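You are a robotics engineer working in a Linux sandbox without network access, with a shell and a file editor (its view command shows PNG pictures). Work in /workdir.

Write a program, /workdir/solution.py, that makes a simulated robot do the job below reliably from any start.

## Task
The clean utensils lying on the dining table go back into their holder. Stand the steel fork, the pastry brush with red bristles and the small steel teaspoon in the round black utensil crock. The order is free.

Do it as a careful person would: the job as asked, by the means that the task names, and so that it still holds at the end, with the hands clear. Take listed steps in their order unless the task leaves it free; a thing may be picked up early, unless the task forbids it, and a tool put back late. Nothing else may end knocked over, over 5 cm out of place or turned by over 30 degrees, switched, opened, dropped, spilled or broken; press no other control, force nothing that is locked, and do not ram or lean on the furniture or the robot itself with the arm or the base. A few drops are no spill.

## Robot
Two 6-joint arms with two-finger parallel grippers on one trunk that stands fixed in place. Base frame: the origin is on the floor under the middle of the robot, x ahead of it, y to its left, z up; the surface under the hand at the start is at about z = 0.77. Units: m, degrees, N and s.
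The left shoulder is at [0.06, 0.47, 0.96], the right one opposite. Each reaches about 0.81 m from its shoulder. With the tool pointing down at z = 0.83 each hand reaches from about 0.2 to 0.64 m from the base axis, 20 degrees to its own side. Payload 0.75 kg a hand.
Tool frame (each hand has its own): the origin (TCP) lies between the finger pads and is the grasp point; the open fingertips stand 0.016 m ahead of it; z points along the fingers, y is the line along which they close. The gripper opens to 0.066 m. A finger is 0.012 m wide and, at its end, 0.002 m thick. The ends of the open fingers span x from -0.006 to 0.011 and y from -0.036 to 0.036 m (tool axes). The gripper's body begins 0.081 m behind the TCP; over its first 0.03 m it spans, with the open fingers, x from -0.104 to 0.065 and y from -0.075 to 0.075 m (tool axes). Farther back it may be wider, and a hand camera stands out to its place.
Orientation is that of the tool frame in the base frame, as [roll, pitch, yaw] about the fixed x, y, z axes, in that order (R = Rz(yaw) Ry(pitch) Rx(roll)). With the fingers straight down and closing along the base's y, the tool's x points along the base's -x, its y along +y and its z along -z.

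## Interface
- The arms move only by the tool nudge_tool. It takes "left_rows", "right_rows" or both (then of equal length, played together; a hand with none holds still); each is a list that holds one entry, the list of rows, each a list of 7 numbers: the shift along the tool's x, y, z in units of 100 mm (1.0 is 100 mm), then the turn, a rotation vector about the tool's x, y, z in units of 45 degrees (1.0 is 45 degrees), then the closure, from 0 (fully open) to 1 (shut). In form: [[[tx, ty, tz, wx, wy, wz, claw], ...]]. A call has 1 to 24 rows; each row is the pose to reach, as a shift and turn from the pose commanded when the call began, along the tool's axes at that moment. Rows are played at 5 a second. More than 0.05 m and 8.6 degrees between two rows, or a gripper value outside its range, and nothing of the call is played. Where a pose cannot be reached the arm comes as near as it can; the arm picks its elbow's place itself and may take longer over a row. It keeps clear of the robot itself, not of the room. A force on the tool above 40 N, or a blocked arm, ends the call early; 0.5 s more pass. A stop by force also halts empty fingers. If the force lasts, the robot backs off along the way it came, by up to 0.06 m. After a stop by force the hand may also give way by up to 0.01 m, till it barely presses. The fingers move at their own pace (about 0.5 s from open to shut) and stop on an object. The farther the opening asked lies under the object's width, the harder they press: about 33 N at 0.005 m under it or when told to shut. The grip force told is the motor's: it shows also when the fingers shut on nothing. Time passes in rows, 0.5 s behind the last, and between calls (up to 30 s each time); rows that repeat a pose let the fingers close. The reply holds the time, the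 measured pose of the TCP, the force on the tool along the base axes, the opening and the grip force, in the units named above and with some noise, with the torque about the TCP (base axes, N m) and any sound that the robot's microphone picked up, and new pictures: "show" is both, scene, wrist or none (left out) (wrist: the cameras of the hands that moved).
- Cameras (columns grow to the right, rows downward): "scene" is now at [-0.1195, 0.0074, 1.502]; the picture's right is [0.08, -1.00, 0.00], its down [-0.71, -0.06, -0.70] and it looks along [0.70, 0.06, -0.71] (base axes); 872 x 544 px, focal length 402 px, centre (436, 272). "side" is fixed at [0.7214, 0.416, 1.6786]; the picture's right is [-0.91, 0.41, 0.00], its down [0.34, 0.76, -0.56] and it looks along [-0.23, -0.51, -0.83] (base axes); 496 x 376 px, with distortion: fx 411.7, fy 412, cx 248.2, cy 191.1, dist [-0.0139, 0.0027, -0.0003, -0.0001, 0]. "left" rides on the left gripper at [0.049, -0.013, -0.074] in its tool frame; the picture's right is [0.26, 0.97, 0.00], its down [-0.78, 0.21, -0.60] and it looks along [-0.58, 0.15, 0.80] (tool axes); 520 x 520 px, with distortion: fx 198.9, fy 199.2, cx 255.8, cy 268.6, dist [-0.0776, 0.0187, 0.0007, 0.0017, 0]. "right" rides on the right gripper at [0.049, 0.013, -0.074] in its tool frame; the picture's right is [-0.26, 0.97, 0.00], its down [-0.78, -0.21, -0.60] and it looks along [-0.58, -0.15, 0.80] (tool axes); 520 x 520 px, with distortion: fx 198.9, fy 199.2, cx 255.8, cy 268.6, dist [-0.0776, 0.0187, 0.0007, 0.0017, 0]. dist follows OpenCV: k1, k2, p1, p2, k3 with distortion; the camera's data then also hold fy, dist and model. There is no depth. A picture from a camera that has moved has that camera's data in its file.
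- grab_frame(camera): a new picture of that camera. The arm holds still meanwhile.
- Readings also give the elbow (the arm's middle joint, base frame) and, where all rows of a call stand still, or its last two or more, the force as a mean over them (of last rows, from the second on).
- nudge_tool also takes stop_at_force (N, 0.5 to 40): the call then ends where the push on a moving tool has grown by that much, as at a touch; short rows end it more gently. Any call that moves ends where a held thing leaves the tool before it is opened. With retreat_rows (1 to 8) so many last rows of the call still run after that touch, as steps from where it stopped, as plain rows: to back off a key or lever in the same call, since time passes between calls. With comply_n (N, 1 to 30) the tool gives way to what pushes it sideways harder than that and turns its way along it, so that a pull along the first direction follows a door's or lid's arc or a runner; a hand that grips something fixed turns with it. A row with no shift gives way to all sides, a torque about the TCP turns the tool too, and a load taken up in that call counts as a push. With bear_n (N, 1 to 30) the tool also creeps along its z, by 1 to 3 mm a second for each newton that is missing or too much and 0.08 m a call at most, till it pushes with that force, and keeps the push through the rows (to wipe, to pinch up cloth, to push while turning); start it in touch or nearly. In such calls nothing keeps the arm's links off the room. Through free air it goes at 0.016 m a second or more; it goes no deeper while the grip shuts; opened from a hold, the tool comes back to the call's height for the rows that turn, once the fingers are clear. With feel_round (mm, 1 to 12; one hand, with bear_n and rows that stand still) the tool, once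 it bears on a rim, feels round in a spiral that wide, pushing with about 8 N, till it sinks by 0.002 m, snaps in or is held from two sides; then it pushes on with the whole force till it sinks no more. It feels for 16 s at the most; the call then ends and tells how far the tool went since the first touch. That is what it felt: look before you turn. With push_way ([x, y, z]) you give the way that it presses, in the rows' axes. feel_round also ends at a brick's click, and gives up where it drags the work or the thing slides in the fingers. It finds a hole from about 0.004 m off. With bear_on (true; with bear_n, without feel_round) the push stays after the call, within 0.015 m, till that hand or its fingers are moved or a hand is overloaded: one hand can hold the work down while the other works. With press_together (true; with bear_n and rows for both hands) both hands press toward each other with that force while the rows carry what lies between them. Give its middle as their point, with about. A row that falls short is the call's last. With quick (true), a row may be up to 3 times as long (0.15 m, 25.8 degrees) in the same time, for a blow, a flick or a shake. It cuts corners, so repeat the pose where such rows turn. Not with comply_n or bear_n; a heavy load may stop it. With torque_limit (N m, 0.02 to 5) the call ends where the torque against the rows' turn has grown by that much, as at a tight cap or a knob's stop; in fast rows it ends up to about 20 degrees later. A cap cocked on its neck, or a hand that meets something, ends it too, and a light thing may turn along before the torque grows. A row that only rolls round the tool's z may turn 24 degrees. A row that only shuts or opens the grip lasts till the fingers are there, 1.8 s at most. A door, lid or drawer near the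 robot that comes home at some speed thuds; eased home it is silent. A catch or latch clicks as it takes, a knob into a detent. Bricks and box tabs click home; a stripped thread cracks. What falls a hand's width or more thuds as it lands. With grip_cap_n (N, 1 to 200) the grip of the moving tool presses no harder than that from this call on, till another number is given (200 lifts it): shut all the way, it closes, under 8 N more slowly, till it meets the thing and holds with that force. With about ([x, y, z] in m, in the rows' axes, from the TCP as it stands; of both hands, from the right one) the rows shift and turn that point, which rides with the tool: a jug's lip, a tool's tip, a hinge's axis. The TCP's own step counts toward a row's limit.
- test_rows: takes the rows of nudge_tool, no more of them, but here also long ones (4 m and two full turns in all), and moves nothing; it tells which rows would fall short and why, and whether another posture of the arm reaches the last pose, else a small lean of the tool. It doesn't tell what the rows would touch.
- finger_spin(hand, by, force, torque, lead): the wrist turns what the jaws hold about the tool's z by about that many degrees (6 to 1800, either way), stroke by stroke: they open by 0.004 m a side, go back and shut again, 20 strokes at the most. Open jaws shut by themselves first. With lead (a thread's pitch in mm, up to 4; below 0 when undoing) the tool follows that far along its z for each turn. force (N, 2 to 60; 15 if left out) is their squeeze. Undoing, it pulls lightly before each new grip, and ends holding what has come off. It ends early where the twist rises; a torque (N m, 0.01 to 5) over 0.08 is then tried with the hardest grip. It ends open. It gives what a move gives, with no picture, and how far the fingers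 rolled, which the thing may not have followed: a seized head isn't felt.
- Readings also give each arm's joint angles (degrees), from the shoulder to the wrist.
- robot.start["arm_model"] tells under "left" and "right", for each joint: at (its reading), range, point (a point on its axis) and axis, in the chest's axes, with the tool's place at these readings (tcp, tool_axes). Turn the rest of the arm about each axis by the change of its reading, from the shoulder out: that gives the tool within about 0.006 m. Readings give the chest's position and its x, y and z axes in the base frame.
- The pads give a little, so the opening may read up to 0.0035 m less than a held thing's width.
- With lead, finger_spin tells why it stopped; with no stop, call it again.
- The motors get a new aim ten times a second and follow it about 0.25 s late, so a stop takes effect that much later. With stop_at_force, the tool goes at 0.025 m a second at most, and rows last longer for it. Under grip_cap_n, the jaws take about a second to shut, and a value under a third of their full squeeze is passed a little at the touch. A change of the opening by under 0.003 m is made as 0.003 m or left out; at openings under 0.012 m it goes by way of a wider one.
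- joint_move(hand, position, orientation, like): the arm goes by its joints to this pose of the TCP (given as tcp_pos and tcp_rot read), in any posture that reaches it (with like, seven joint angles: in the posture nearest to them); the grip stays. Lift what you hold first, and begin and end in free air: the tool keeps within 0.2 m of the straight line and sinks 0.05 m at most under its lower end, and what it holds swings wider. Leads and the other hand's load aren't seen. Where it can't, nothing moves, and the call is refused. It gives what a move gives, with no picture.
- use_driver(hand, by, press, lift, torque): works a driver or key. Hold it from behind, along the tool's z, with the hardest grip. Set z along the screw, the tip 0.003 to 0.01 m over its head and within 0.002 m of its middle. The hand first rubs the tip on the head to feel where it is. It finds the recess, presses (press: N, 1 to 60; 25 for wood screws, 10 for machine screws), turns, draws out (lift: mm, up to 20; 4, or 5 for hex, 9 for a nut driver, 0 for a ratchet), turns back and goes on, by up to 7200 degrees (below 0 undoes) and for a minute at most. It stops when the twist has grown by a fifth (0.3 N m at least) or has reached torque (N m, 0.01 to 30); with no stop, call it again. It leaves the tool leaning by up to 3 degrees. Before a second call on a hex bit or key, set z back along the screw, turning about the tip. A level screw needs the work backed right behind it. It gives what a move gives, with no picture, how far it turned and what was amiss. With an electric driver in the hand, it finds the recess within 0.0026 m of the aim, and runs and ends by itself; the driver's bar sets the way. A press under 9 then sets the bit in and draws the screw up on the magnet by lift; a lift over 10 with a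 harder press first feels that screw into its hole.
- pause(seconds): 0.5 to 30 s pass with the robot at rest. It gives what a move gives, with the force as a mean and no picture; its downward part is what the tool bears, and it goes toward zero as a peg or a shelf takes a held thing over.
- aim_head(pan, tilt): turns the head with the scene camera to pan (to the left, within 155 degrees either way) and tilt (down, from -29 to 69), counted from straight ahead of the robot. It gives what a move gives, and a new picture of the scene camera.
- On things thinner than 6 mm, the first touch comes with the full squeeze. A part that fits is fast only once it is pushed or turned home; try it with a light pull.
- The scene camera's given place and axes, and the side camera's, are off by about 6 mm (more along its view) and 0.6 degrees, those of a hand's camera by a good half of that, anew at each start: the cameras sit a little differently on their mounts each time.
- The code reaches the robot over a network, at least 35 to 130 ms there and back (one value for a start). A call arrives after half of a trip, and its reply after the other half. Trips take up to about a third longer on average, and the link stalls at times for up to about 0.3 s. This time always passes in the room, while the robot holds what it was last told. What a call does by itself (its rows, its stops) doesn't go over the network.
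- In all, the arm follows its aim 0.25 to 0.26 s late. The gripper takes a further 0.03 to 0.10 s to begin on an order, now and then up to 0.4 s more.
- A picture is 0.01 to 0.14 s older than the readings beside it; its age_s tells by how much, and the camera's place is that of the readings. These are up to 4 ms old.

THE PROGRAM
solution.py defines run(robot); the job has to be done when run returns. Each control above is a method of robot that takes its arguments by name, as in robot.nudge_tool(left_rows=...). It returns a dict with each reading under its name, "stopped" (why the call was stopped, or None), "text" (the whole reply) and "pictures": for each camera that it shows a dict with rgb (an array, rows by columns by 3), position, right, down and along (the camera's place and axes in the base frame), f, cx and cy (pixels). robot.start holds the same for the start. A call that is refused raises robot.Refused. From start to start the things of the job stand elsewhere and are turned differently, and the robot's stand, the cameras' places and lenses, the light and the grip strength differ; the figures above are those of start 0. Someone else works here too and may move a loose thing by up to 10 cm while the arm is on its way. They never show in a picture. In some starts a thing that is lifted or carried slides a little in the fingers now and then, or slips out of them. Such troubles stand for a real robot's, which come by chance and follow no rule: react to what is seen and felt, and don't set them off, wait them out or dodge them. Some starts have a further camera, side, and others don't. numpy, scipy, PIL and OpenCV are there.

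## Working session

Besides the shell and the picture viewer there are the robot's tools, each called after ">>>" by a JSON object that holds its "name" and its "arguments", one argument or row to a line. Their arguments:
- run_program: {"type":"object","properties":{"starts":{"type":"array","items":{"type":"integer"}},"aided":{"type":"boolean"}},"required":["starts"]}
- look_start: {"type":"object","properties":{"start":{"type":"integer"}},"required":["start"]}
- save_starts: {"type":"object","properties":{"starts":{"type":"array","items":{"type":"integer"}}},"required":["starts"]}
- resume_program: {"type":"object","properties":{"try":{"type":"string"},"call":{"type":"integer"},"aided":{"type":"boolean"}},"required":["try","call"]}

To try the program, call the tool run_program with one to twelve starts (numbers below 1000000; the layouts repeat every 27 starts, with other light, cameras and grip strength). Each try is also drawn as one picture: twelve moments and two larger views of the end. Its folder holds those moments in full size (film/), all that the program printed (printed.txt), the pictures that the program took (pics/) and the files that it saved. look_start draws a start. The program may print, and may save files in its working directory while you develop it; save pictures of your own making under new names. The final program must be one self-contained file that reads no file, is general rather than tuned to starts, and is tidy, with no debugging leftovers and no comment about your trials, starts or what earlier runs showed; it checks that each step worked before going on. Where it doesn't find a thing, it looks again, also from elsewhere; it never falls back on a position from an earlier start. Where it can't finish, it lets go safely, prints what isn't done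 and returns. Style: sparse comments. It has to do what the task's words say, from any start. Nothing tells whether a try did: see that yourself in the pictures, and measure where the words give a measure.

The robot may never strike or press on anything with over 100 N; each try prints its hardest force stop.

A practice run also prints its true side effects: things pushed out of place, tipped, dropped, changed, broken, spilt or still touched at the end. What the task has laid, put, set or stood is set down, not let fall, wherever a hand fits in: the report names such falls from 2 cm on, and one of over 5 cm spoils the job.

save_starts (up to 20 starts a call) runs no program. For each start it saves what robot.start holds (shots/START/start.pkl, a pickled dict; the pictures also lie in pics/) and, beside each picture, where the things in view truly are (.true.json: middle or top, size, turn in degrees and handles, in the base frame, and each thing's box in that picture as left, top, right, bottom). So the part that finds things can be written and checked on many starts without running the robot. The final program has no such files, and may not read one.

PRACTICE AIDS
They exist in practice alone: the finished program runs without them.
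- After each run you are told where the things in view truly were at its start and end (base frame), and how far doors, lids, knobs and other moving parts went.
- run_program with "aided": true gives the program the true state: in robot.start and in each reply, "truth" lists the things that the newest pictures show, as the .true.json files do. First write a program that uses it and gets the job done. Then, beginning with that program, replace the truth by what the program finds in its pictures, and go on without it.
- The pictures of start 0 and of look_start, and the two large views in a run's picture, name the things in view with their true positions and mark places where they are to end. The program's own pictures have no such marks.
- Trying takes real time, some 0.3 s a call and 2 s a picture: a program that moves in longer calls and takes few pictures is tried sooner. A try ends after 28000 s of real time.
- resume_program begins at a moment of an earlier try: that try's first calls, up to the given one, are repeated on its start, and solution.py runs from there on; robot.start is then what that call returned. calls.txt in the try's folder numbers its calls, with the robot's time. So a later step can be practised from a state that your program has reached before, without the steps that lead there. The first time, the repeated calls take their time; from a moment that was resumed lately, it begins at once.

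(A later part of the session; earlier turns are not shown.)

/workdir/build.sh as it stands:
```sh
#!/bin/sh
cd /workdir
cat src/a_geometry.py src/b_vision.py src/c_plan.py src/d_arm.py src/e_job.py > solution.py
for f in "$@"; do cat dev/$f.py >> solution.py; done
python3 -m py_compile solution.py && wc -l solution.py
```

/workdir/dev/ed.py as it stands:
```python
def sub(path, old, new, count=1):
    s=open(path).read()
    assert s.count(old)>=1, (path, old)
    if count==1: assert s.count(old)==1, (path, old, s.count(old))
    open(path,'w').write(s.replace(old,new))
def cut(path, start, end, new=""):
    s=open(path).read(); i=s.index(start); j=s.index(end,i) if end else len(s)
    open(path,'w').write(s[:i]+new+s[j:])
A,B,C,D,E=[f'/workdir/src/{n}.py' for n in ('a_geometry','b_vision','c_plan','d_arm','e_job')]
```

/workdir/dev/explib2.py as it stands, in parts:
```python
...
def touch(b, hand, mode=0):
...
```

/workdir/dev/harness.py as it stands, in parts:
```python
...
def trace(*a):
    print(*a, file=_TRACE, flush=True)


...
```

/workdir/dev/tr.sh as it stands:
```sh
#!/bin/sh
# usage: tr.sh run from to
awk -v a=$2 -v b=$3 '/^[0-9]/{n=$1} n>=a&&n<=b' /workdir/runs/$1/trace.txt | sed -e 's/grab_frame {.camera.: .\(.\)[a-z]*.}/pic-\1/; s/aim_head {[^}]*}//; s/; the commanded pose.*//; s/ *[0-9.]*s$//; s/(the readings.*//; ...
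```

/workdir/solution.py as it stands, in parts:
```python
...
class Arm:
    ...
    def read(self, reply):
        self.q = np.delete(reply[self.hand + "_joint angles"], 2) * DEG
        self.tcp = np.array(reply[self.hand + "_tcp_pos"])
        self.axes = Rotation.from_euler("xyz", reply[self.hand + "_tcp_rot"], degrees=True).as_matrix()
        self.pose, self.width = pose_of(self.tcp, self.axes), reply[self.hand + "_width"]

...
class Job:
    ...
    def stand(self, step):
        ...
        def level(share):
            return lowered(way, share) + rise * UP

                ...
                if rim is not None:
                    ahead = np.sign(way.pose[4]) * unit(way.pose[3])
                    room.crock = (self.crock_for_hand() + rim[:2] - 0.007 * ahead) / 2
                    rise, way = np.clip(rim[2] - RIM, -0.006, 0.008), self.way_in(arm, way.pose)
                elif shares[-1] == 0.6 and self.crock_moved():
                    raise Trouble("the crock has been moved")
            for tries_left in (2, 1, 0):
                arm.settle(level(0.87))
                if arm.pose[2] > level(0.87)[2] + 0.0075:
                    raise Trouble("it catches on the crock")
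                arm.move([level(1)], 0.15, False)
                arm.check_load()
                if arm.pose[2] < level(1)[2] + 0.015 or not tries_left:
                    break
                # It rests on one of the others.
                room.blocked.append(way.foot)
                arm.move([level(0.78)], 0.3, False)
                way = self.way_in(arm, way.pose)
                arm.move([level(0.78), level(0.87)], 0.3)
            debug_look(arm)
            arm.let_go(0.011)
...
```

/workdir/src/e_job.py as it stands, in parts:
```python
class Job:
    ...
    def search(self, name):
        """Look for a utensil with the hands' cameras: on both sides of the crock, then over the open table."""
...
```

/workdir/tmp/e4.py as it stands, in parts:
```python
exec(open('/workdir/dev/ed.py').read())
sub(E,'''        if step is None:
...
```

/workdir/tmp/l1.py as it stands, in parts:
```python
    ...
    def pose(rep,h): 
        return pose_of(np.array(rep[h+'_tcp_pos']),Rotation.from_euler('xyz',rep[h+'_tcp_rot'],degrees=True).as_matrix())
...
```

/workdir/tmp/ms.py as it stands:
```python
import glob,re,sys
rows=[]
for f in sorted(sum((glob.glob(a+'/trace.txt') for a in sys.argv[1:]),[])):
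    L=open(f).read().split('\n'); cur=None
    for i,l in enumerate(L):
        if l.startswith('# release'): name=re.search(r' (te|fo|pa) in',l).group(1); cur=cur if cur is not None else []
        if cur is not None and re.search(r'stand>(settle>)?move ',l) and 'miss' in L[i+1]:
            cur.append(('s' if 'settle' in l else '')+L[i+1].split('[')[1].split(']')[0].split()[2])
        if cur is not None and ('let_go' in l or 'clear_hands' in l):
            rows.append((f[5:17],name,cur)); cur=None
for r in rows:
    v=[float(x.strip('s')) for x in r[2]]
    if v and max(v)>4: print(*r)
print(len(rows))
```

```bash
cd /workdir; grep -n "" runs/038_start554/trace.txt | grep -n "stand>" | tail -5 >/dev/null; dev/tr.sh 038_start554 92 125; python3 tmp/ms.py 'runs/038_*'
```

```text
92 advance>stand>pick>touch_down r t182 r3 [0.3771 -0.0013 0.7766] h153 t-25.2 l0.3 F11 w0.0425 g2
93 advance>stand>pick>touch_down r t183 r2 [0.3770 -0.0016 0.7766] h153 t-25.3 l0.4 F7 w0.0418 g0
94 advance>stand>pick>look_closely>look pic-r te [0.593, -0.361, 0.836] y101 z[0.774, 0.898]; pa [0.433, -0.031, 0.776] y-32 z[0.77, 0.781]; fo [0.597, -0.278, 0.862] y-111 z[0.774, 0.951]
# closely (0.434 -0.032 y-30 s0.56)
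# touch 0.0006 -0.0026 0.0023
95 advance>stand>pick>grip r t185 r3 [0.3762 -0.0030 0.7763] h153 t-25.3 l0.8 F9 w0.0164 g33
96 advance>stand>pick>move r t188 r8 [0.3752 -0.0037 0.8155] h153 t-25.2 l1.3 F10 w0.0164 g33 miss [-1.1 -0.7 -0.8] 
# release c1.7 [0.6304 -0.3239 0.9558 h-36 t56] foot[24. 10.] head[ 62. -18.] pa in35.6 b-65
97 advance>stand>travel r t193 r22 [0.4527 -0.1177 0.9501] h86 t3.3 l0.9 F31 w0.0164 g33
98 advance>stand>travel r t198 r22 [0.5302 -0.2338 1.0840] h19 t31.7 l0.2 F10 w0.0164 g33
99 advance>stand>travel r t203 r22 [0.5935 -0.3238 1.1420] h-36 t55.4 l0.0 F28 w0.0164 g33 miss [-0.5 0.9 -1.3] 
100 advance>stand>crock_moved pic-s te [0.593, -0.361, 0.836] y101 z[0.774, 0.898]; pa [0.578, -0.311, 1.07] y137 z[0.968, 1.173]; fo [0.597, -0.278, 0.862] y-111 z[0.774, 0.951]
# crock [ 0.5905 -0.3165] 0.6467
101 advance>stand>move r t207 r14 [0.6133 -0.3240 1.0316] h-36 t55.8 l0.2 F8 w0.0164 g33 miss [-0.9 0.2 0.8] 
102 advance>stand>look pic-r te [0.593, -0.361, 0.836] y101 z[0.774, 0.898]; pa [0.596, -0.312, 0.958] y135 z[0.856, 1.061]; fo [0.597, -0.278, 0.862] y-111 z[0.774, 0.951]
# rim [ 0.598 -0.3315 0.949 ]
# release c1.7 [0.6331 -0.3278 0.9558 h-36 t56] foot[24. 10.] head[ 62. -18.] pa in35.6 b-65
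103 advance>stand>move r t209 r8 [0.6337 -0.3293 0.9972] h-36 t56.7 l0.4 F13 w0.0164 g33 miss [ 0.6 -1.5 9. ] 
104 advance>stand>look pic-r te [0.593, -0.361, 0.836] y101 z[0.774, 0.898]; pa [0.616, -0.317, 0.924] y133 z[0.822, 1.027]; fo [0.606, -0.274, 0.863] y-126 z[0.774, 0.952]
# rim [ 0.5962 -0.33 0.95 ]
# release c1.7 [0.6322 -0.3270 0.9558 h-36 t56] foot[24. 10.] head[ 62. -18.] pa in35.6 b-65
105 advance>stand>settle>move r t210 r2 [0.6329 -0.3307 0.9969] h-36 t56.7 l0.7 F11 w0.0164 g32 miss [ 0.7 -3.6 8.7] 
106 advance>stand>settle>move r t212 r2 [0.6327 -0.3307 0.9967] h-36 t56.5 l0.6 F17 w0.0164 g33 miss [ 0.6 -3.6 8.5] 
107 advance>stand>move r t216 r19 [0.5955 -0.3246 1.1416] h-36 t54.3 l-0.6 F11 w0.0161 g33 miss [-0.3 3.2 -9.6] 
108 clear_hands>lay_down>travel r t221 r20 [0.5432 -0.2098 1.1556] h-24 t49.9 l-13.0 F21 w0.0161 g33
109 clear_hands>lay_down>travel r t226 r20 [0.5201 -0.1154 1.0425] h34 t19.0 l-39.4 F23 w0.0161 g33
110 clear_hands>lay_down>travel r t230 r20 [0.4609 -0.0429 0.9239] h102 t-19.3 l-27.8 F10 w0.0161 g33
111 clear_hands>lay_down>travel r t235 r20 [0.3722 -0.0016 0.8024] h152 t-24.0 l1.2 F3 w0.0161 g33 miss [ -5.3 -1.5 -11.9] 
112 clear_hands>lay_down>touch_down>move r t237 r7 [0.3744 -0.0013 0.7762] h152 t-24.7 l1.0 F9 w0.0164 g33 miss [-3.1 -1.2 -1.2] 
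113 clear_hands>lay_down>touch_down r t238 r3 [0.3746 -0.0011 0.7761] h152 t-25.1 l0.8 F20 w0.0164 g33
114 clear_hands>lay_down>touch_down r t239 r2 [0.3744 -0.0012 0.7762] h153 t-25.1 l0.8 F15 w0.0164 g33
115 clear_hands>lay_down>let_go>grip r t241 r3 [0.3743 -0.0005 0.7764] h153 t-25.1 l0.8 F9 w0.0418 g0
116 clear_hands>lay_down>move r t243 r9 [0.3727 -0.0011 0.8439] h152 t-24.8 l1.4 F10 w0.0422 g0 miss [-1.6 -0.6 -2.5] 
117 clear_hands>travel r t247 r17 [0.3213 -0.2240 0.9823] h77 t-12.1 l0.6 F18 w0.0422 g0
118 clear_hands>travel r t251 r17 [0.2686 -0.4491 1.1181] h0 t0.0 l0.1 F9 w0.0422 g0 miss [-1.4 0.9 -1.9] 
119 clear_hands>rest_at>hop r t252 r0 [0.2690 -0.4496 1.1182] h0 t-0.2 l0.1 F7 w0.0422 g0
120 survey te [0.593, -0.361, 0.836] y101 z[0.774, 0.898]; pa [0.43, -0.033, 0.776] y-29 z[0.77, 0.781]; fo [0.599, -0.272, 0.863] y-122 z[0.774, 0.953]
# survey [ 0.593 -0.317] {pa(0.427 -0.025 y-28 s0.58)} 0.6991
# plan 2.0211 r c2.0 [0.3687 0.0064 0.7735 h-28 t15] pa in35.0 b75 op41 sl12 None None
121 advance>stand>pick>sight>travel r t261 r22 [0.3681 0.0052 0.8601] h-28 t15.0 l-0.4 F30 w0.0660 g0 miss [-0.5 -1.2 -3.4] 
122 advance>stand>pick>sight>look pic-r te [0.593, -0.361, 0.836] y101 z[0.774, 0.898]; pa [0.43, -0.033, 0.776] y-29 z[0.77, 0.781]; fo [0.599, -0.272, 0.863] y-122 z[0.774, 0.953]
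# sight (0.451 -0.045 y-28 s0.55)
# refit r c1.9 [0.3937 -0.0139 0.7735 h-28 t15] pa in35.0 b75 op41 sl12
123 advance>stand>pick>close_in>move r t265 r12 [0.3942 -0.0142 0.8039] h-29 t14.8 l0.2 F9 w0.0409 g0 miss [ 0.5 -0.3 0.4] 
124 advance>stand>pick>close_in>look_closely>look pic-r te [0.593, -0.361, 0.836] y101 z[0.774, 0.898]; pa [0.43, -0.033, 0.776] y-29 z[0.77, 0.781]; fo [0.599, -0.272, 0.863] y-122 z[0.774, 0.953]
# closely (0.436 -0.035 y-28 s0.51)
# refit r c1.9 [0.3784 -0.0036 0.7735 h-28 t15] pa in35.0 b75 op41 sl12
125 advance>stand>pick>settle>move r t267 r4 [0.3774 -0.0064 0.7885] h-28 t14.8 l-0.7 F15 w0.0409 g0 miss [-1.1 -2.8 -3. ] 
038_start348 fo ['-1.9', '-1.', 's5.1', '-0.8']
038_start554 pa ['0.8', '9.', 's8.7', 's8.5', '-9.6']
038_start564 te ['-0.1', '2.', 's-4.3', '5.2']
038_start568 te ['-0.5', '5.', 's-2.5', '-0.3']
39
```

```bash
cd /workdir; grep -n "^# \(plan\|sight\|refit\|closely\|survey\)" runs/038_start569/trace.txt | cut -c1-170 | tail -42
```

```text
103:# refit r c0.4 [0.5227 -0.0913 0.7739 h156 t-20] fo in70.0 b110 op33 sl12
107:# closely (0.503 -0.083 y156 s0.60)
108:# refit r c0.4 [0.5243 -0.0925 0.7739 h156 t-20] fo in70.0 b110 op33 sl12
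120:# closely (0.506 -0.084 y156 s0.57)
142:# survey [ 0.764  -0.2235] {fo(0.481 -0.126 y-43 s0.57) pa(0.606 0.096 y39 s0.56)} 0.6392
143:# plan 2.1043 r c2.1 [0.4306 -0.0807 0.7735 h-43 t15] fo in20.0 b75 op35 sl12 None None
147:# sight (0.484 -0.139 y-45 s0.55)
148:# refit r c2.2 [0.4363 -0.0905 0.7735 h-42 t15] fo in20.0 b75 op36 sl12
152:# closely (0.486 -0.141 y-46 s0.50)
153:# refit r c2.2 [0.4390 -0.0920 0.7735 h-43 t15] fo in20.0 b75 op36 sl12
162:# closely (0.488 -0.141 y-45 s0.43)
197:# survey [ 0.766 -0.224] {pa(0.606 0.095 y39 s0.55)} 0.6198
198:# plan 6.6134 r c6.6 [0.5550 0.0546 0.7754 h42 t40] pa in35.0 b50 op43 sl12 None None
203:# sight (0.627 0.086 y36 s0.52)
209:# survey [ 0.766 -0.224] {pa(0.606 0.095 y39 s0.55)} 0.6178
210:# plan 8.1401 r c8.1 [0.5551 0.0547 0.7754 h42 t40] pa in35.0 b50 op43 sl12 None None
215:# sight (0.627 0.086 y36 s0.52)
221:# survey [ 0.766 -0.224] {pa(0.606 0.095 y39 s0.55)} 0.6178
222:# plan 9.5995 r c9.6 [0.5549 0.0545 0.7754 h42 t40] pa in35.0 b50 op43 sl12 None None
227:# sight (0.627 0.086 y37 s0.51)
233:# survey [ 0.766 -0.224] {pa(0.606 0.096 y39 s0.55)} 0.6178
234:# plan 9.7933 l c4.2 [0.5741 0.0681 0.7751 h9 t35] pa in58.5 b55 op64 sl12 right None
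238:# sight (0.632 0.084 y36 s0.51)
239:# refit l c6.6 [0.5992 0.0581 0.7754 h6 t40] pa in58.5 b50 op66 sl11
243:# closely (0.639 0.088 y34 s0.39)
244:# refit l c6.4 [0.6052 0.0627 0.7754 h4 t40] pa in58.5 b50 op66 sl11
252:# closely (0.628 0.084 y33 s0.35)
270:# survey [ 0.766 -0.224] {pa(0.492 0.018 y4 s0.61)} 0.6182
271:# plan 2.3788 r c2.4 [0.4275 0.0145 0.7743 h-176 t-25] pa in35.0 b-65 op41 sl12 None None
276:# sight (0.502 0.010 y0 s0.65)
277:# refit r c2.5 [0.4370 0.0100 0.7743 h-176 t-25] pa in35.0 b-65 op42 sl12
281:# closely (0.505 0.008 y0 s0.65)
282:# refit r c2.5 [0.4397 0.0081 0.7743 h-177 t-25] pa in35.0 b-65 op42 sl12
292:# closely (0.504 0.007 y-0 s0.53)
304:# survey [ 0.767 -0.224] {pa(0.491 0.021 y4 s0.62)} 0.6163
305:# plan 2.4766 r c2.5 [0.4261 0.0170 0.7743 h4 t25] pa in35.0 b65 op41 sl12 None None
309:# sight (0.499 0.006 y1 s0.60)
310:# refit r c2.6 [0.4341 0.0055 0.7743 h4 t25] pa in35.0 b65 op42 sl12
314:# closely (0.501 0.005 y0 s0.57)
315:# refit r c2.6 [0.4364 0.0041 0.7743 h4 t25] pa in35.0 b65 op42 sl12
324:# closely (0.502 0.004 y0 s0.49)
358:# survey [ 0.766 -0.224] {} 0.5856
```

```bash
cd /workdir; cat > tmp/e5.py <<'EOF'
exec(open('/workdir/dev/ed.py').read())
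sub(E,'''                if arm.pose[2] > level(0.87)[2] + 0.0075:
                    raise''','''                if arm.pose[2] > level(0.87)[2] + 0.0075:
                    room.blocked.append(way.foot)
                    raise''')
EOF
python3 tmp/e5.py; ./build.sh harness; sed -i 's/if arm.pose\[2\] < level(1)\[2\] + 0.015 or not tries_left:/if (name != "pastry brush" or tries_left < 2) and arm.pose[2] < level(1)[2] + 0.015 or not tries_left:/' solution.py; grep -n "tries_left" solution.py
```

```text
1366 solution.py
1193:            for tries_left in (2, 1, 0):
1200:                if (name != "pastry brush" or tries_left < 2) and arm.pose[2] < level(1)[2] + 0.015 or not tries_left:
```

>>> {"name": "run_program", "arguments": {
  "starts": [572,573,574,575,576,577],
  "aided": true
}}

```text
start 572: the program ran to its end; ended at 352 s after 169 calls; force stops 0; side effects: none; picture: runs/039_start572/film.png
truly, at the start (base frame, m): teaspoon middle [0.657, 0.367, 0.772], turned -102.0 degrees; utensil crock middle [0.595, -0.196, 0.855], turned 104.0 degrees; pastry brush middle [0.434, 0.228, 0.776], turned 75.0 degrees; fork middle [0.639, 0.117, 0.772], turned -152.0 degrees
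truly, at the end (base frame, m): teaspoon middle [0.596, -0.158, 0.835], turned -105.0 degrees; utensil crock middle [0.595, -0.196, 0.855], turned 104.0 degrees; pastry brush middle [0.568, -0.16, 0.875], turned -93.0 degrees; fork middle [0.625, -0.221, 0.86], turned 176.0 degrees
teaspoon: it is no longer there
The teaspoon, the fork and the pastry brush are in the crock.

start 573: the program ran to its end; ended at 350 s after 158 calls; force stops 0; side effects: none; picture: runs/039_start573/film.png
truly, at the start (base frame, m): teaspoon middle [0.658, 0.212, 0.772], turned -67.0 degrees; utensil crock middle [0.723, -0.258, 0.855], turned -31.0 degrees; pastry brush middle [0.621, 0.066, 0.776], turned 160.0 degrees; fork middle [0.415, -0.026, 0.772], turned 86.0 degrees
truly, at the end (base frame, m): teaspoon middle [0.761, -0.254, 0.835], turned 175.0 degrees; utensil crock middle [0.723, -0.258, 0.855], turned -31.0 degrees; pastry brush middle [0.691, -0.288, 0.875], turned 65.0 degrees; fork middle [0.725, -0.215, 0.862], turned -121.0 degrees
teaspoon: it is no longer there
The teaspoon, the fork and the pastry brush are in the crock.

start 574: the program ran to its end; ended at 289 s after 139 calls; force stops 0; side effects: none; picture: runs/039_start574/film.png
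truly, at the start (base frame, m): teaspoon middle [0.501, 0.113, 0.772], turned 125.0 degrees; utensil crock middle [0.617, -0.31, 0.855], turned -102.0 degrees; pastry brush middle [0.551, 0.009, 0.776], turned 176.0 degrees; fork middle [0.47, -0.109, 0.772], turned -25.0 degrees
truly, at the end (base frame, m): teaspoon middle [0.653, -0.33, 0.837], turned 164.0 degrees; utensil crock middle [0.617, -0.31, 0.855], turned -102.0 degrees; pastry brush middle [0.653, -0.303, 0.872], turned 155.0 degrees; fork middle [0.593, -0.263, 0.863], turned -117.0 degrees
The teaspoon, the fork and the pastry brush are in the crock.

start 575: the program ran to its end; ended at 330 s after 170 calls; force stops 0; side effects: none; picture: runs/039_start575/film.png
truly, at the start (base frame, m): teaspoon middle [0.579, 0.228, 0.772], turned -16.0 degrees; utensil crock middle [0.69, -0.077, 0.855], turned -67.0 degrees; pastry brush middle [0.551, 0.075, 0.776], turned -96.0 degrees; fork middle [0.457, -0.088, 0.772], turned 97.0 degrees
truly, at the end (base frame, m): teaspoon middle [0.653, -0.084, 0.833], turned 0.0 degrees; utensil crock middle [0.687, -0.077, 0.855], turned -64.0 degrees; pastry brush middle [0.657, -0.045, 0.875], turned -20.0 degrees; fork middle [0.704, -0.128, 0.863], turned 54.0 degrees
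teaspoon: the fingers missed it
teaspoon: the fingers missed it
The teaspoon, the fork and the pastry brush are in the crock.

start 576: the program ran to its end; ended at 303 s after 142 calls; force stops 0; side effects: none; picture: runs/039_start576/film.png
truly, at the start (base frame, m): teaspoon middle [0.617, 0.299, 0.772], turned -56.0 degrees; utensil crock middle [0.696, -0.192, 0.855], turned -139.0 degrees; pastry brush middle [0.505, 0.102, 0.776], turned 8.0 degrees; fork middle [0.43, -0.036, 0.772], turned 16.0 degrees
truly, at the end (base frame, m): teaspoon middle [0.733, -0.181, 0.836], turned -163.0 degrees; utensil crock middle [0.696, -0.192, 0.855], turned -139.0 degrees; pastry brush middle [0.66, -0.224, 0.875], turned 52.0 degrees; fork middle [0.695, -0.146, 0.862], turned -134.0 degrees
The teaspoon, the fork and the pastry brush are in the crock.

start 577: the program ran to its end; ended at 215 s after 110 calls; force stops 0; side effects: none; picture: runs/039_start577/film.png
truly, at the start (base frame, m): teaspoon middle [0.479, 0.272, 0.772], turned 56.0 degrees; utensil crock middle [0.529, -0.232, 0.855], turned -12.0 degrees; pastry brush middle [0.558, 0.084, 0.776], turned 64.0 degrees; fork middle [0.437, -0.064, 0.772], turned 10.0 degrees
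truly, at the end (base frame, m): teaspoon middle [0.555, -0.265, 0.836], turned 113.0 degrees; utensil crock middle [0.529, -0.232, 0.855], turned -12.0 degrees; pastry brush middle [0.494, -0.206, 0.875], turned -17.0 degrees; fork middle [0.524, -0.181, 0.864], turned -109.0 degrees
The teaspoon, the fork and the pastry brush are in the crock.
```

```bash
cd /workdir; for s in 572 575; do dev/tr.sh 039_start$s 1 999 | tail -22 | head -17 | cut -c1-150; done; echo; grep -n "^# \(touch\|closely\|plan\)\|pick>grip" runs/039_start575/trace.txt | cut -c1-150 | head -30;  grep -n "^# \(touch\|closely\|plan\)\|pick>grip" runs/038_start567/trace.txt | cut -c1-150 | head -30
```

```text
153 advance>stand>move r t323 r15 [0.5750 -0.1670 1.0230] h-90 t-56.9 l-0.3 F32 w0.0166 g33 miss [-0.9 -2. -1.1] 
154 advance>stand>look pic-r te [0.596, -0.158, 0.835] y-105 z[0.774, 0.897]; pa [0.574, -0.188, 0.952] y-92 z[0.85, 1.053]; fo [0.625, -0.221, 0.86] 
# rim None
155 advance>stand>crock_moved pic-s te [0.596, -0.158, 0.835] y-105 z[0.774, 0.897]; pa [0.574, -0.188, 0.952] y-92 z[0.85, 1.054]; fo [0.625, -0.221,
# crock [ 0.5925 -0.1915] 0.6475
156 advance>stand>move r t326 r11 [0.5652 -0.1564 0.9721] h-90 t-57.2 l-0.2 F9 w0.0165 g33 miss [-1. 0.1 0.7] 
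157 advance>stand>look pic-r te [0.596, -0.158, 0.835] y-105 z[0.774, 0.897]; pa [0.565, -0.176, 0.902] y-92 z[0.8, 1.004]; fo [0.625, -0.221, 0.86] y
# rim None
158 advance>stand>move r t328 r8 [0.5654 -0.1558 0.9460] h-90 t-57.1 l-0.2 F7 w0.0165 g33 miss [-0.7 0.7 -0.1] 
159 advance>stand>move r t331 r10 [0.5658 -0.1583 0.9864] h-89 t-57.0 l-0.1 F10 w0.0165 g33 miss [-1.4 -0.9 -2.6] 
# release c2.9 [0.5702 -0.1561 0.9504 h-96 t-61] foot[-21. 15.] head[-15. 63.] pa in35.5 b70
160 advance>stand>move r t334 r12 [0.5708 -0.1592 0.9744] h-97 t-60.9 l-0.1 F7 w0.0165 g33 miss [ 0.5 -3.1 -1.1] 
161 advance>stand>settle>move r t335 r3 [0.5695 -0.1569 0.9749] h-96 t-61.2 l-0.0 F23 w0.0165 g33 miss [-0.8 -0.8 -0.7] 
162 advance>stand>move r t338 r9 [0.5698 -0.1561 0.9519] h-96 t-61.5 l0.2 F7 w0.0165 g32 miss [-0.4 0.1 1.5] 
163 advance>stand>debug_look>look pic-r te [0.596, -0.158, 0.835] y-105 z[0.774, 0.897]; pa [0.569, -0.169, 0.881] y-98 z[0.778, 0.984]; fo [0.625, -0
164 advance>stand>let_go>grip r t339 r3 [0.5697 -0.1559 0.9520] h-96 t-61.6 l0.4 F4 w0.0276 g0
165 advance>stand>move r t342 r13 [0.5681 -0.1547 1.0547] h-95 t-61.7 l0.8 F10 w0.0276 g0 miss [-1.7 1.2 2.6] 
154 advance>stand>move l t297 r15 [0.6417 -0.0450 1.0281] h155 t-86.9 l-0.1 F4 w0.0165 g33 miss [-1.5 -1.5 -4.3] 
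155 advance>stand>look pic-l te [0.653, -0.084, 0.833] y0 z[0.774, 0.893]; pa [0.655, -0.051, 0.961] y-15 z[0.858, 1.064]; fo [0.704, -0.128, 0.863] y
# rim None
156 advance>stand>crock_moved pic-s te [0.653, -0.084, 0.833] y0 z[0.774, 0.893]; pa [0.655, -0.05, 0.961] y-14 z[0.858, 1.063]; fo [0.704, -0.128, 0.
# crock [ 0.6865 -0.0645] 0.4830
157 advance>stand>move l t300 r8 [0.6499 -0.0373 0.9851] h156 t-87.5 l0.3 F6 w0.0165 g33 miss [-1.7 -0.6 0.1] 
158 advance>stand>look pic-l te [0.653, -0.084, 0.833] y0 z[0.774, 0.893]; pa [0.663, -0.044, 0.919] y-16 z[0.817, 1.021]; fo [0.704, -0.128, 0.863] y
# rim None
159 advance>stand>move l t302 r7 [0.6510 -0.0361 0.9590] h156 t-87.1 l0.1 F19 w0.0165 g33 miss [-0.6 0.6 -3.2] 
160 advance>stand>move l t305 r10 [0.6526 -0.0368 0.9935] h156 t-87.0 l0.1 F9 w0.0165 g33 miss [ 1.8 0.5 -7.4] 
# release c4.4 [0.6471 -0.0467 0.9622 h156 t-88] foot[-7. 15.] head[-54. 36.] pa in39.0 b75
161 advance>stand>move l t307 r9 [0.6478 -0.0454 0.9853] h156 t-87.7 l-0.0 F5 w0.0164 g33 miss [0.6 1.3 0.3] 
162 advance>stand>move l t309 r7 [0.6471 -0.0454 0.9592] h156 t-87.4 l-0.1 F9 w0.0164 g33 miss [-0.1 1.3 -3.1] 
163 advance>stand>debug_look>look pic-l te [0.653, -0.084, 0.833] y0 z[0.774, 0.893]; pa [0.66, -0.051, 0.893] y-13 z[0.79, 0.996]; fo [0.704, -0.128,
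164 advance>stand>let_go>grip l t311 r3 [0.6468 -0.0458 0.9597] h156 t-87.6 l0.1 F7 w0.0274 g0
165 advance>stand>move l t314 r15 [0.6474 -0.0457 1.0550] h156 t-87.2 l0.1 F11 w0.0274 g0 miss [ 0.6 0.1 -4.7] 
166 clear_hands>travel l t319 r20 [0.4788 0.1338 1.0675] h-165 t-70.5 l0.2 F15 w0.0274 g0

5:# plan 10.5352 l c0.0 [0.5552 0.2502 0.7720 h-15 t0] te in45.0 b90 op33 sl12 right None
14:# closely (0.577 0.227 y-12 s0.59)
25:# closely (0.577 0.228 y-12 s0.56)
26:# touch 0.0023 -0.0035 0.0008
27:15 advance>relay>pick>grip l t24 rows 3 [0.5578 0.2267 0.7724] h-13 t0.1 l-0.2 F16 w0.0108 g33   3.7s
46:# plan 8.3469 r c8.3 [0.4143 0.1165 0.7751 h43 t35] te in14.0 b55 op36 sl12 None None
56:# closely (0.454 0.126 y46 s0.44)
68:# closely (0.450 0.129 y46 s0.45)
69:# touch 0.0036 -0.0020 -0.0009
70:41 advance>stand>pick>grip r t73 rows 3 [0.4199 0.0962 0.7745] h46 t35.7 l0.2 F6 w0.0000 g26   3.5s
80:# plan 9.8942 r c9.9 [0.4174 0.1148 0.7751 h42 t35] te in14.0 b55 op36 sl12 None None
90:# closely (0.457 0.123 y44 s0.44)
101:# closely (0.454 0.126 y44 s0.47)
102:# touch 0.0052 -0.0015 -0.0008
103:60 advance>stand>pick>grip r t107 rows 3 [0.4243 0.0955 0.7750] h44 t36.4 l0.3 F10 w0.0000 g26   3.5s
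113:# plan 9.9677 r c10.0 [0.4276 0.1031 0.7751 h-142 t-35] te in14.0 b-55 op35 sl12 None None
124:# closely (0.460 0.130 y44 s0.62)
135:# closely (0.456 0.133 y44 s0.57)
136:# touch -0.0008 -0.0035 -0.0037
137:80 advance>stand>pick>grip r t146 rows 3 [0.4271 0.0945 0.7700] h-139 t-35.6 l-0.2 F10 w0.0106 g33   3.9s
169:# plan 1.9786 r c2.0 [0.4605 -0.1427 0.7735 h97 t15] fo in20.0 b75 op35 sl12 None None
178:# closely (0.455 -0.097 y102 s0.34)
189:# closely (0.453 -0.090 y103 s0.36)
190:# touch -0.0069 0.0024 -0.0051
202:# closely (0.454 -0.089 y103 s0.36)
203:# touch 0.0004 0.0014 -0.0052
204:118 advance>stand>pick>grip r t216 rows 3 [0.4688 -0.1558 0.7680] h99 t15.0 l-0.3 F5 w0.0108 g33   4.3s
237:# plan 3.0253 l c3.0 [0.5559 0.1617 0.7735 h-96 t15] pa in35.0 b75 op41 sl12 None None
247:# closely (0.555 0.080 y-93 s0.61)
256:# closely (0.555 0.082 y-93 s0.51)
5:# plan 10.4530 l c0.0 [0.5716 0.1946 0.7730 h-4 t10] te in45.0 b-100 op33 sl12 right None
14:# closely (0.537 0.198 y-177 s0.49)
24:# closely (0.539 0.202 y-177 s0.43)
25:# touch 0.0024 0.0048 0.0005
26:14 advance>relay>pick>grip l t24 rows 3 [0.5583 0.1973 0.7734] h-7 t10.2 l0.0 F6 w0.0108 g33   3.6s
46:# plan 8.0566 r c8.1 [0.4365 0.0823 0.7751 h51 t35] te in14.0 b55 op35 sl12 None None
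55:# closely (0.465 0.107 y54 s0.39)
66:# closely (0.466 0.110 y54 s0.43)
67:# touch -0.0036 -0.0004 -0.0035
68:39 advance>stand>pick>grip r t74 rows 3 [0.4411 0.0645 0.7711] h51 t35.2 l-0.3 F6 w0.0000 g25   3.6s
77:# plan 9.5258 r c9.5 [0.4455 0.0823 0.7751 h53 t35] te in14.0 b55 op35 sl12 None None
86:# closely (0.471 0.110 y57 s0.41)
97:# closely (0.473 0.113 y57 s0.41)
98:# touch -0.0040 -0.0014 -0.0036
99:56 advance>stand>pick>grip r t104 rows 3 [0.4554 0.0615 0.7708] h53 t35.2 l-0.2 F11 w0.0000 g25   3.4s
108:# plan 9.7357 r c9.7 [0.4644 0.0883 0.7751 h70 t35] te in14.0 b55 op39 sl12 None None
118:# closely (0.483 0.120 y64 s0.48)
129:# closely (0.485 0.124 y65 s0.47)
130:# touch -0.0044 0.0003 -0.0035
143:# closely (0.485 0.125 y64 s0.46)
144:# touch 0.0022 0.0007 -0.0037
145:83 advance>stand>pick>grip r t146 rows 3 [0.4599 0.0884 0.7716] h71 t36.3 l-0.0 F11 w0.0108 g32   3.7s
177:# plan 6.0387 r c1.5 [0.5811 -0.1718 0.7747 h-102 t-30] fo in94.5 b120 op35 sl11 right None
187:# closely (0.581 -0.171 y-91 s0.53)
198:# closely (0.582 -0.166 y-91 s0.50)
199:# touch 0.0041 -0.0018 -0.0035
200:113 advance>relay>pick>grip r t207 rows 3 [0.5786 -0.1703 0.7709] h-101 t-30.3 l-0.3 F11 w0.0108 g32   3.5s
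211:# plan 5.4654 r c0.9 [0.5776 -0.1614 0.7743 h67 t25] fo in94.5 b-115 op35 sl11 right None
220:# closely (0.577 -0.170 y-101 s0.42)
231:# closely (0.578 -0.167 y-100 s0.37)
```

```bash
cd /workdir; cat > tmp/mi.py <<'EOF'
import glob,re,sys
rows=[]
for f in sorted(glob.glob('/workdir/runs/03[0-9]_start*/trace.txt')+glob.glob('/workdir/runs/029_start*/trace.txt')+glob.glob('/workdir/runs/04[0-9]_start*/trace.txt')):
    L=open(f).read().split('\n'); refit=touch=None
    for l in L:
        if l.startswith('# refit'): refit=l
        if l.startswith('# touch'): touch=l
        if 'pick>grip' in l and touch:
            m=re.search(r'\] (\w\w) in([\d.]+) b(-?\d+)',refit); t=re.search(r' t(-?[\d.]+) l(-?[\d.]+) F(\d+) w([\d.]+)',l)
            a=list(map(float,touch.split()[2:5]))
            rows.append((m.group(1),float(m.group(2)),float(t.group(1)),*[x*1000 for x in a],float(t.group(4))*1000,f.split('/')[-2]))
import numpy as np
for name in ('te','fo','pa'):
    for lo,hi in ((-45,-28),(-28,-12),(-12,12),(12,22),(22,28),(28,45)):
        R=[r for r in rows if r[0]==name and lo<=r[2]<hi]
        if R: print(name,lo,hi,len(R),'missed',sum(r[6]<3 for r in R))
for r in rows:
    if r[6]<3: print('%s in%.0f t%.0f ahead%.1f aside%.1f dz%.1f w%.1f %s'%r)
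print()
for r in rows:
    if r[6]>=3 and r[0]=='te' and r[2]>28 and r[1]<20: print('%s in%.0f t%.0f ahead%.1f aside%.1f dz%.1f w%.1f %s'%r)
EOF
python3 tmp/mi.py
```

```text
te -45 -28 16 missed 0
te -28 -12 42 missed 0
te -12 12 37 missed 1
te 12 22 46 missed 3
te 22 28 8 missed 0
te 28 45 80 missed 8
fo -45 -28 20 missed 4
fo -28 -12 19 missed 0
fo -12 12 13 missed 0
fo 12 22 46 missed 0
fo 22 28 4 missed 0
fo 28 45 17 missed 4
pa -45 -28 21 missed 0
pa -28 -12 26 missed 0
pa -12 12 18 missed 0
pa 12 22 26 missed 0
pa 22 28 11 missed 0
pa 28 45 18 missed 0
te in14 t35 ahead-2.3 aside-0.6 dz-3.3 w0.0 029_start243
te in45 t35 ahead2.5 aside-1.5 dz1.2 w0.0 029_start260
fo in119 t36 ahead-18.1 aside1.3 dz4.0 w0.0 030_start275
te in45 t20 ahead-6.5 aside3.7 dz4.2 w0.0 031_start320
fo in119 t35 ahead-2.0 aside-0.1 dz2.5 w0.0 032_start329
te in14 t15 ahead-2.5 aside-4.6 dz-3.0 w0.0 032_start332
te in14 t14 ahead-4.1 aside-3.2 dz-2.7 w0.0 032_start332
fo in94 t-31 ahead0.4 aside1.4 dz-3.1 w0.0 032_start342
te in45 t10 ahead-7.4 aside-0.3 dz0.7 w0.0 033_start405
te in14 t35 ahead-1.6 aside-0.0 dz-3.6 w0.0 033_start432
fo in119 t-30 ahead-1.3 aside3.1 dz2.7 w0.0 036_start553
te in14 t40 ahead1.3 aside-2.0 dz1.9 w0.0 036_start555
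fo in94 t-30 ahead-2.4 aside-1.2 dz3.1 w0.0 036_start564
fo in119 t36 ahead-12.7 aside-4.6 dz5.9 w0.0 036_start564
fo in119 t-30 ahead-2.5 aside-1.7 dz4.1 w0.0 036_start564
fo in94 t35 ahead-12.2 aside-3.9 dz6.2 w0.0 038_start348
te in14 t35 ahead-3.6 aside-0.4 dz-3.5 w0.0 038_start567
te in14 t35 ahead-4.0 aside-1.4 dz-3.6 w0.0 038_start567
te in14 t36 ahead3.6 aside-2.0 dz-0.9 w0.0 039_start575
te in14 t36 ahead5.2 aside-1.5 dz-0.8 w0.0 039_start575

te in14 t35 ahead-2.2 aside-0.1 dz-4.0 w10.9 029_start243
te in14 t35 ahead3.4 aside-2.4 dz1.7 w11.0 029_start245
te in14 t35 ahead-0.2 aside-4.0 dz-4.2 w11.0 029_start251
te in14 t30 ahead1.0 aside2.0 dz0.8 w11.0 030_start273
te in14 t36 ahead1.6 aside1.3 dz1.6 w11.1 030_start274
te in14 t35 ahead-0.5 aside-0.4 dz4.7 w10.8 030_start275
te in14 t36 ahead1.6 aside0.7 dz0.3 w10.8 030_start277
te in14 t35 ahead1.2 aside1.0 dz-0.0 w10.9 030_start277
te in14 t35 ahead-1.8 aside-0.1 dz-0.2 w10.8 030_start280
te in14 t35 ahead1.2 aside0.9 dz4.6 w10.8 030_start283
te in14 t36 ahead4.3 aside0.9 dz-3.4 w11.0 030_start284
te in14 t35 ahead4.1 aside-3.2 dz1.7 w10.9 030_start285
te in14 t36 ahead5.8 aside-0.0 dz5.7 w10.8 030_start289
te in14 t35 ahead2.4 aside-3.6 dz2.3 w10.8 030_start295
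te in14 t35 ahead5.2 aside0.2 dz4.4 w10.9 030_start296
te in14 t36 ahead-3.8 aside0.1 dz-2.0 w11.0 031_start297
te in14 t30 ahead2.5 aside-0.9 dz2.5 w11.1 031_start299
te in14 t30 ahead-0.3 aside-3.2 dz-0.8 w10.9 031_start305
te in14 t36 ahead1.9 aside0.1 dz-0.5 w11.1 031_start308
te in14 t36 ahead2.6 aside0.4 dz7.4 w11.1 031_start313
te in14 t35 ahead5.6 aside-2.0 dz3.7 w10.9 031_start317
te in14 t35 ahead-2.5 aside1.4 dz3.9 w10.9 031_start319
te in14 t30 ahead-2.6 aside0.7 dz-2.8 w11.0 032_start324
te in14 t30 ahead-0.7 aside1.6 dz2.9 w10.8 032_start326
te in14 t36 ahead0.8 aside-0.3 dz1.5 w11.0 032_start328
te in14 t35 ahead5.6 aside-0.6 dz4.1 w10.6 032_start329
te in14 t35 ahead0.3 aside-1.2 dz0.2 w10.9 032_start335
te in14 t36 ahead-0.6 aside-1.1 dz-2.9 w10.7 032_start338
te in14 t30 ahead-3.8 aside-0.3 dz-2.8 w10.9 033_start351
te in14 t36 ahead1.1 aside0.8 dz0.3 w10.7 033_start353
te in14 t30 ahead-3.7 aside-3.2 dz-3.4 w11.1 033_start359
te in14 t35 ahead-3.7 aside-0.9 dz-3.9 w10.8 033_start378
te in14 t30 ahead1.1 aside0.2 dz2.9 w10.9 033_start380
te in14 t35 ahead-2.8 aside1.9 dz-4.1 w10.8 033_start386
te in14 t35 ahead-0.7 aside-5.9 dz9.0 w10.8 033_start386
te in14 t35 ahead1.8 aside0.0 dz-1.2 w10.8 033_start405
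te in14 t35 ahead-0.5 aside1.4 dz1.6 w10.8 033_start407
te in14 t35 ahead-1.7 aside-0.1 dz1.2 w10.8 033_start407
te in14 t35 ahead4.8 aside3.1 dz3.3 w10.8 033_start407
te in14 t35 ahead3.8 aside-4.5 dz-0.5 w10.6 033_start413
te in14 t36 ahead0.8 aside-0.3 dz-4.0 w11.2 033_start432
te in14 t35 ahead1.5 aside0.4 dz1.9 w10.6 033_start434
te in14 t35 ahead0.2 aside0.3 dz-3.3 w10.9 033_start459
te in14 t35 ahead-3.4 aside1.0 dz-3.5 w10.9 033_start459
te in14 t36 ahead6.0 aside-5.1 dz1.5 w10.5 036_start553
te in14 t35 ahead-3.3 aside-1.0 dz-3.5 w10.9 036_start554
te in14 t40 ahead2.8 aside-0.8 dz1.8 w10.8 036_start555
te in14 t35 ahead0.6 aside0.4 dz7.2 w10.8 036_start556
te in14 t35 ahead1.0 aside-0.5 dz6.1 w11.0 036_start559
te in14 t35 ahead5.8 aside-3.2 dz3.5 w11.0 036_start560
te in14 t35 ahead0.0 aside0.6 dz4.2 w11.0 036_start562
te in14 t36 ahead1.9 aside-0.5 dz-3.5 w10.7 038_start338
te in14 t36 ahead-2.1 aside-2.0 dz-3.1 w10.7 038_start338
te in14 t35 ahead-3.8 aside-1.0 dz-3.3 w10.9 038_start554
te in14 t30 ahead-0.0 aside-1.8 dz-3.1 w10.8 038_start558
te in14 t35 ahead0.7 aside-1.8 dz-1.1 w10.8 038_start565
te in14 t35 ahead3.6 aside0.4 dz3.7 w10.9 038_start566
te in14 t36 ahead2.2 aside0.7 dz-3.7 w10.8 038_start567
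te in14 t30 ahead-0.4 aside0.9 dz-2.0 w10.6 038_start568
te in14 t35 ahead1.5 aside-0.5 dz3.0 w10.9 038_start569
te in14 t30 ahead0.3 aside-0.1 dz1.0 w10.8 038_start570
te in14 t35 ahead-0.4 aside1.8 dz1.4 w10.9 038_start571
te in14 t35 ahead5.6 aside-3.1 dz4.5 w10.9 039_start572
te in14 t35 ahead0.1 aside-0.3 dz-0.1 w10.8 039_start574
te in14 t35 ahead2.6 aside0.5 dz0.1 w10.6 039_start577
```

```bash
cd /workdir; cp -r src old/v023_src; ./build.sh harness
```

```text
1366 solution.py
```

>>> {"name": "run_program", "arguments": {
  "starts": [70001,70002,70003,70004,70005,70006,70007,70008,70009,70010,70011,70012],
  "aided": true
}}

```text
start 70001: the program ran to its end; ended at 371 s after 186 calls; force stops 0; side effects: none; picture: runs/040_start70001/film.png
truly, at the start (base frame, m): teaspoon middle [0.708, 0.308, 0.772], turned 71.0 degrees; utensil crock middle [0.657, -0.135, 0.855], turned 13.0 degrees; pastry brush middle [0.476, 0.15, 0.776], turned 172.0 degrees; fork middle [0.473, 0.013, 0.772], turned 67.0 degrees
truly, at the end (base frame, m): teaspoon middle [0.677, -0.099, 0.836], turned -127.0 degrees; utensil crock middle [0.657, -0.135, 0.855], turned 13.0 degrees; pastry brush middle [0.612, -0.116, 0.876], turned -1.0 degrees; fork middle [0.697, -0.14, 0.861], turned 176.0 degrees
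teaspoon: the fingers missed it
fork: stopped in row 2 (right hand): the held thing left the tool
pastry brush: stopped in row 8 (left hand): the held thing left the tool
The teaspoon, the fork and the pastry brush are in the crock.

start 70002: the program ran to its end; ended at 380 s after 193 calls; force stops 0; side effects: none; picture: runs/040_start70002/film.png
truly, at the start (base frame, m): teaspoon middle [0.637, 0.18, 0.772], turned -58.0 degrees; utensil crock middle [0.572, -0.061, 0.855], turned -23.0 degrees; pastry brush middle [0.46, 0.149, 0.776], turned 16.0 degrees; fork middle [0.53, 0.076, 0.772], turned -180.0 degrees
truly, at the end (base frame, m): teaspoon middle [0.562, -0.018, 0.837], turned -89.0 degrees; utensil crock middle [0.57, -0.063, 0.855], turned -21.0 degrees; pastry brush middle [0.524, -0.06, 0.875], turned -7.0 degrees; fork middle [0.616, -0.082, 0.862], turned 174.0 degrees
teaspoon: stopped in row 17 (left hand): the held thing left the tool
teaspoon: stopped in row 9 (right hand): the held thing left the tool
fork: stopped in row 7 (right hand): the held thing left the tool
The teaspoon, the fork and the pastry brush are in the crock.

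start 70003: the program ran to its end; ended at 295 s after 145 calls; force stops 0; side effects: none; picture: runs/040_start70003/film.png
truly, at the start (base frame, m): teaspoon middle [0.67, 0.317, 0.772], turned -2.0 degrees; utensil crock middle [0.57, -0.283, 0.855], turned 141.0 degrees; pastry brush middle [0.569, 0.127, 0.776], turned 168.0 degrees; fork middle [0.459, -0.025, 0.772], turned 121.0 degrees
truly, at the end (base frame, m): teaspoon middle [0.589, -0.322, 0.837], turned 106.0 degrees; utensil crock middle [0.57, -0.283, 0.855], turned 141.0 degrees; pastry brush middle [0.621, -0.275, 0.876], turned 151.0 degrees; fork middle [0.567, -0.246, 0.86], turned -105.0 degrees
The teaspoon, the fork and the pastry brush are in the crock.

start 70004: the program ran to its end; ended at 331 s after 157 calls; force stops 0; side effects: none; picture: runs/040_start70004/film.png
truly, at the start (base frame, m): teaspoon middle [0.486, 0.227, 0.772], turned 156.0 degrees; utensil crock middle [0.583, -0.156, 0.855], turned -161.0 degrees; pastry brush middle [0.6, 0.105, 0.776], turned 180.0 degrees; fork middle [0.611, 0.043, 0.772], turned -172.0 degrees
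truly, at the end (base frame, m): teaspoon middle [0.622, -0.157, 0.836], turned 177.0 degrees; utensil crock middle [0.583, -0.156, 0.855], turned -161.0 degrees; pastry brush middle [0.598, -0.199, 0.875], turned 150.0 degrees; fork middle [0.573, -0.119, 0.86], turned -96.0 degrees
The teaspoon, the fork and the pastry brush are in the crock.

start 70005: the program ran to its end; ended at 307 s after 144 calls; force stops 0; side effects: none; picture: runs/040_start70005/film.png
truly, at the start (base frame, m): teaspoon middle [0.624, 0.259, 0.772], turned -73.0 degrees; utensil crock middle [0.719, -0.249, 0.855], turned -88.0 degrees; pastry brush middle [0.466, 0.04, 0.776], turned 16.0 degrees; fork middle [0.549, -0.08, 0.772], turned 180.0 degrees
truly, at the end (base frame, m): teaspoon middle [0.767, -0.234, 0.839], turned -138.0 degrees; utensil crock middle [0.719, -0.249, 0.855], turned -88.0 degrees; pastry brush middle [0.684, -0.29, 0.876], turned 60.0 degrees; fork middle [0.725, -0.206, 0.862], turned -124.0 degrees
The teaspoon, the fork and the pastry brush are in the crock.

start 70006: the program ran to its end; ended at 306 s after 147 calls; force stops 1, the hardest at 40 N; side effects: none; picture: runs/040_start70006/film.png
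truly, at the start (base frame, m): teaspoon middle [0.518, 0.274, 0.772], turned -32.0 degrees; utensil crock middle [0.49, -0.186, 0.855], turned -170.0 degrees; pastry brush middle [0.627, 0.108, 0.776], turned -165.0 degrees; fork middle [0.432, -0.048, 0.772], turned 6.0 degrees
truly, at the end (base frame, m): teaspoon middle [0.505, -0.224, 0.836], turned 105.0 degrees; utensil crock middle [0.49, -0.186, 0.855], turned -170.0 degrees; pastry brush middle [0.446, -0.172, 0.875], turned -55.0 degrees; fork middle [0.494, -0.143, 0.862], turned -115.0 degrees
fork: it is no longer there
The teaspoon, the fork and the pastry brush are in the crock.

start 70007: the program ran to its end; ended at 382 s after 180 calls; force stops 0; side effects: none; picture: runs/040_start70007/film.png
truly, at the start (base frame, m): teaspoon middle [0.579, 0.138, 0.772], turned 151.0 degrees; utensil crock middle [0.744, -0.285, 0.855], turned -43.0 degrees; pastry brush middle [0.491, -0.037, 0.776], turned 177.0 degrees; fork middle [0.546, -0.197, 0.772], turned 99.0 degrees
truly, at the end (base frame, m): teaspoon middle [0.781, -0.27, 0.836], turned -158.0 degrees; utensil crock middle [0.744, -0.285, 0.855], turned -43.0 degrees; pastry brush middle [0.701, -0.264, 0.876], turned -25.0 degrees; fork middle [0.772, -0.314, 0.86], turned 167.0 degrees
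teaspoon: the fingers missed it
teaspoon: the fingers missed it
teaspoon: the fingers missed it
The teaspoon, the fork and the pastry brush are in the crock.

start 70008: the program ran to its end; ended at 404 s after 195 calls; force stops 1, the hardest at 40 N; side effects: none; picture: runs/040_start70008/film.png
truly, at the start (base frame, m): teaspoon middle [0.533, 0.252, 0.772], turned -152.0 degrees; utensil crock middle [0.712, -0.169, 0.855], turned -20.0 degrees; pastry brush middle [0.488, 0.123, 0.776], turned -4.0 degrees; fork middle [0.649, 0.084, 0.772], turned 74.0 degrees
truly, at the end (base frame, m): teaspoon middle [0.736, -0.143, 0.834], turned -132.0 degrees; utensil crock middle [0.712, -0.169, 0.855], turned -20.0 degrees; pastry brush middle [0.666, -0.156, 0.875], turned -16.0 degrees; fork middle [0.702, -0.215, 0.862], turned 91.0 degrees
fork: the fingers missed it
The teaspoon, the fork and the pastry brush are in the crock.

start 70009: the program ran to its end; ended at 242 s after 119 calls; force stops 0; side effects: none; picture: runs/040_start70009/film.png
truly, at the start (base frame, m): teaspoon middle [0.563, 0.171, 0.772], turned 76.0 degrees; utensil crock middle [0.557, -0.378, 0.855], turned -56.0 degrees; pastry brush middle [0.544, -0.068, 0.776], turned -27.0 degrees; fork middle [0.484, -0.177, 0.772], turned 10.0 degrees
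truly, at the end (base frame, m): teaspoon middle [0.539, -0.34, 0.837], turned -83.0 degrees; utensil crock middle [0.557, -0.378, 0.855], turned -55.0 degrees; pastry brush middle [0.542, -0.416, 0.872], turned 106.0 degrees; fork middle [0.585, -0.356, 0.86], turned -132.0 degrees
teaspoon: it is no longer there
The teaspoon, the fork and the pastry brush are in the crock.

start 70010: the program ran to its end; ended at 344 s after 180 calls; force stops 0; side effects: none; picture: runs/040_start70010/film.png
truly, at the start (base frame, m): teaspoon middle [0.444, 0.283, 0.772], turned -12.0 degrees; utensil crock middle [0.549, -0.212, 0.855], turned 123.0 degrees; pastry brush middle [0.444, 0.126, 0.776], turned -179.0 degrees; fork middle [0.367, -0.051, 0.772], turned 71.0 degrees
truly, at the end (base frame, m): teaspoon middle [0.531, -0.172, 0.837], turned -74.0 degrees; utensil crock middle [0.549, -0.212, 0.855], turned 123.0 degrees; pastry brush middle [0.577, -0.172, 0.876], turned -116.0 degrees; fork middle [0.591, -0.228, 0.861], turned -160.0 degrees
teaspoon: it is no longer there
fork: stopped in row 7 (right hand): the held thing left the tool
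fork: stopped in row 7 (right hand): the held thing left the tool
The teaspoon, the fork and the pastry brush are in the crock.

start 70011: the program ran to its end; ended at 293 s after 148 calls; force stops 0; side effects: none; picture: runs/040_start70011/film.png
truly, at the start (base frame, m): teaspoon middle [0.548, 0.199, 0.772], turned 177.0 degrees; utensil crock middle [0.749, -0.179, 0.855], turned 138.0 degrees; pastry brush middle [0.493, 0.031, 0.776], turned 8.0 degrees; fork middle [0.585, -0.17, 0.772], turned -93.0 degrees
truly, at the end (base frame, m): teaspoon middle [0.72, -0.21, 0.835], turned 1.0 degrees; utensil crock middle [0.749, -0.179, 0.855], turned 138.0 degrees; pastry brush middle [0.75, -0.23, 0.876], turned 52.0 degrees; fork middle [0.703, -0.147, 0.864], turned 5.0 degrees
The teaspoon, the fork and the pastry brush are in the crock.

start 70012: the program ran to its end; ended at 412 s after 202 calls; force stops 0; side effects: none; picture: runs/040_start70012/film.png
truly, at the start (base frame, m): teaspoon middle [0.563, 0.194, 0.772], turned 0.0 degrees; utensil crock middle [0.695, -0.258, 0.855], turned 123.0 degrees; pastry brush middle [0.618, 0.058, 0.776], turned -180.0 degrees; fork middle [0.458, -0.103, 0.772], turned 177.0 degrees
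truly, at the end (base frame, m): teaspoon middle [0.692, -0.253, 0.803], turned 3.0 degrees; utensil crock middle [0.695, -0.258, 0.855], turned 123.0 degrees; pastry brush middle [0.666, -0.295, 0.876], turned 69.0 degrees; fork middle [0.714, -0.217, 0.862], turned -125.0 degrees
teaspoon: stopped in row 8 (left hand): the held thing left the tool
pastry brush: stopped in row 8 (left hand): the held thing left the tool
The teaspoon, the fork and the pastry brush are in the crock.
```

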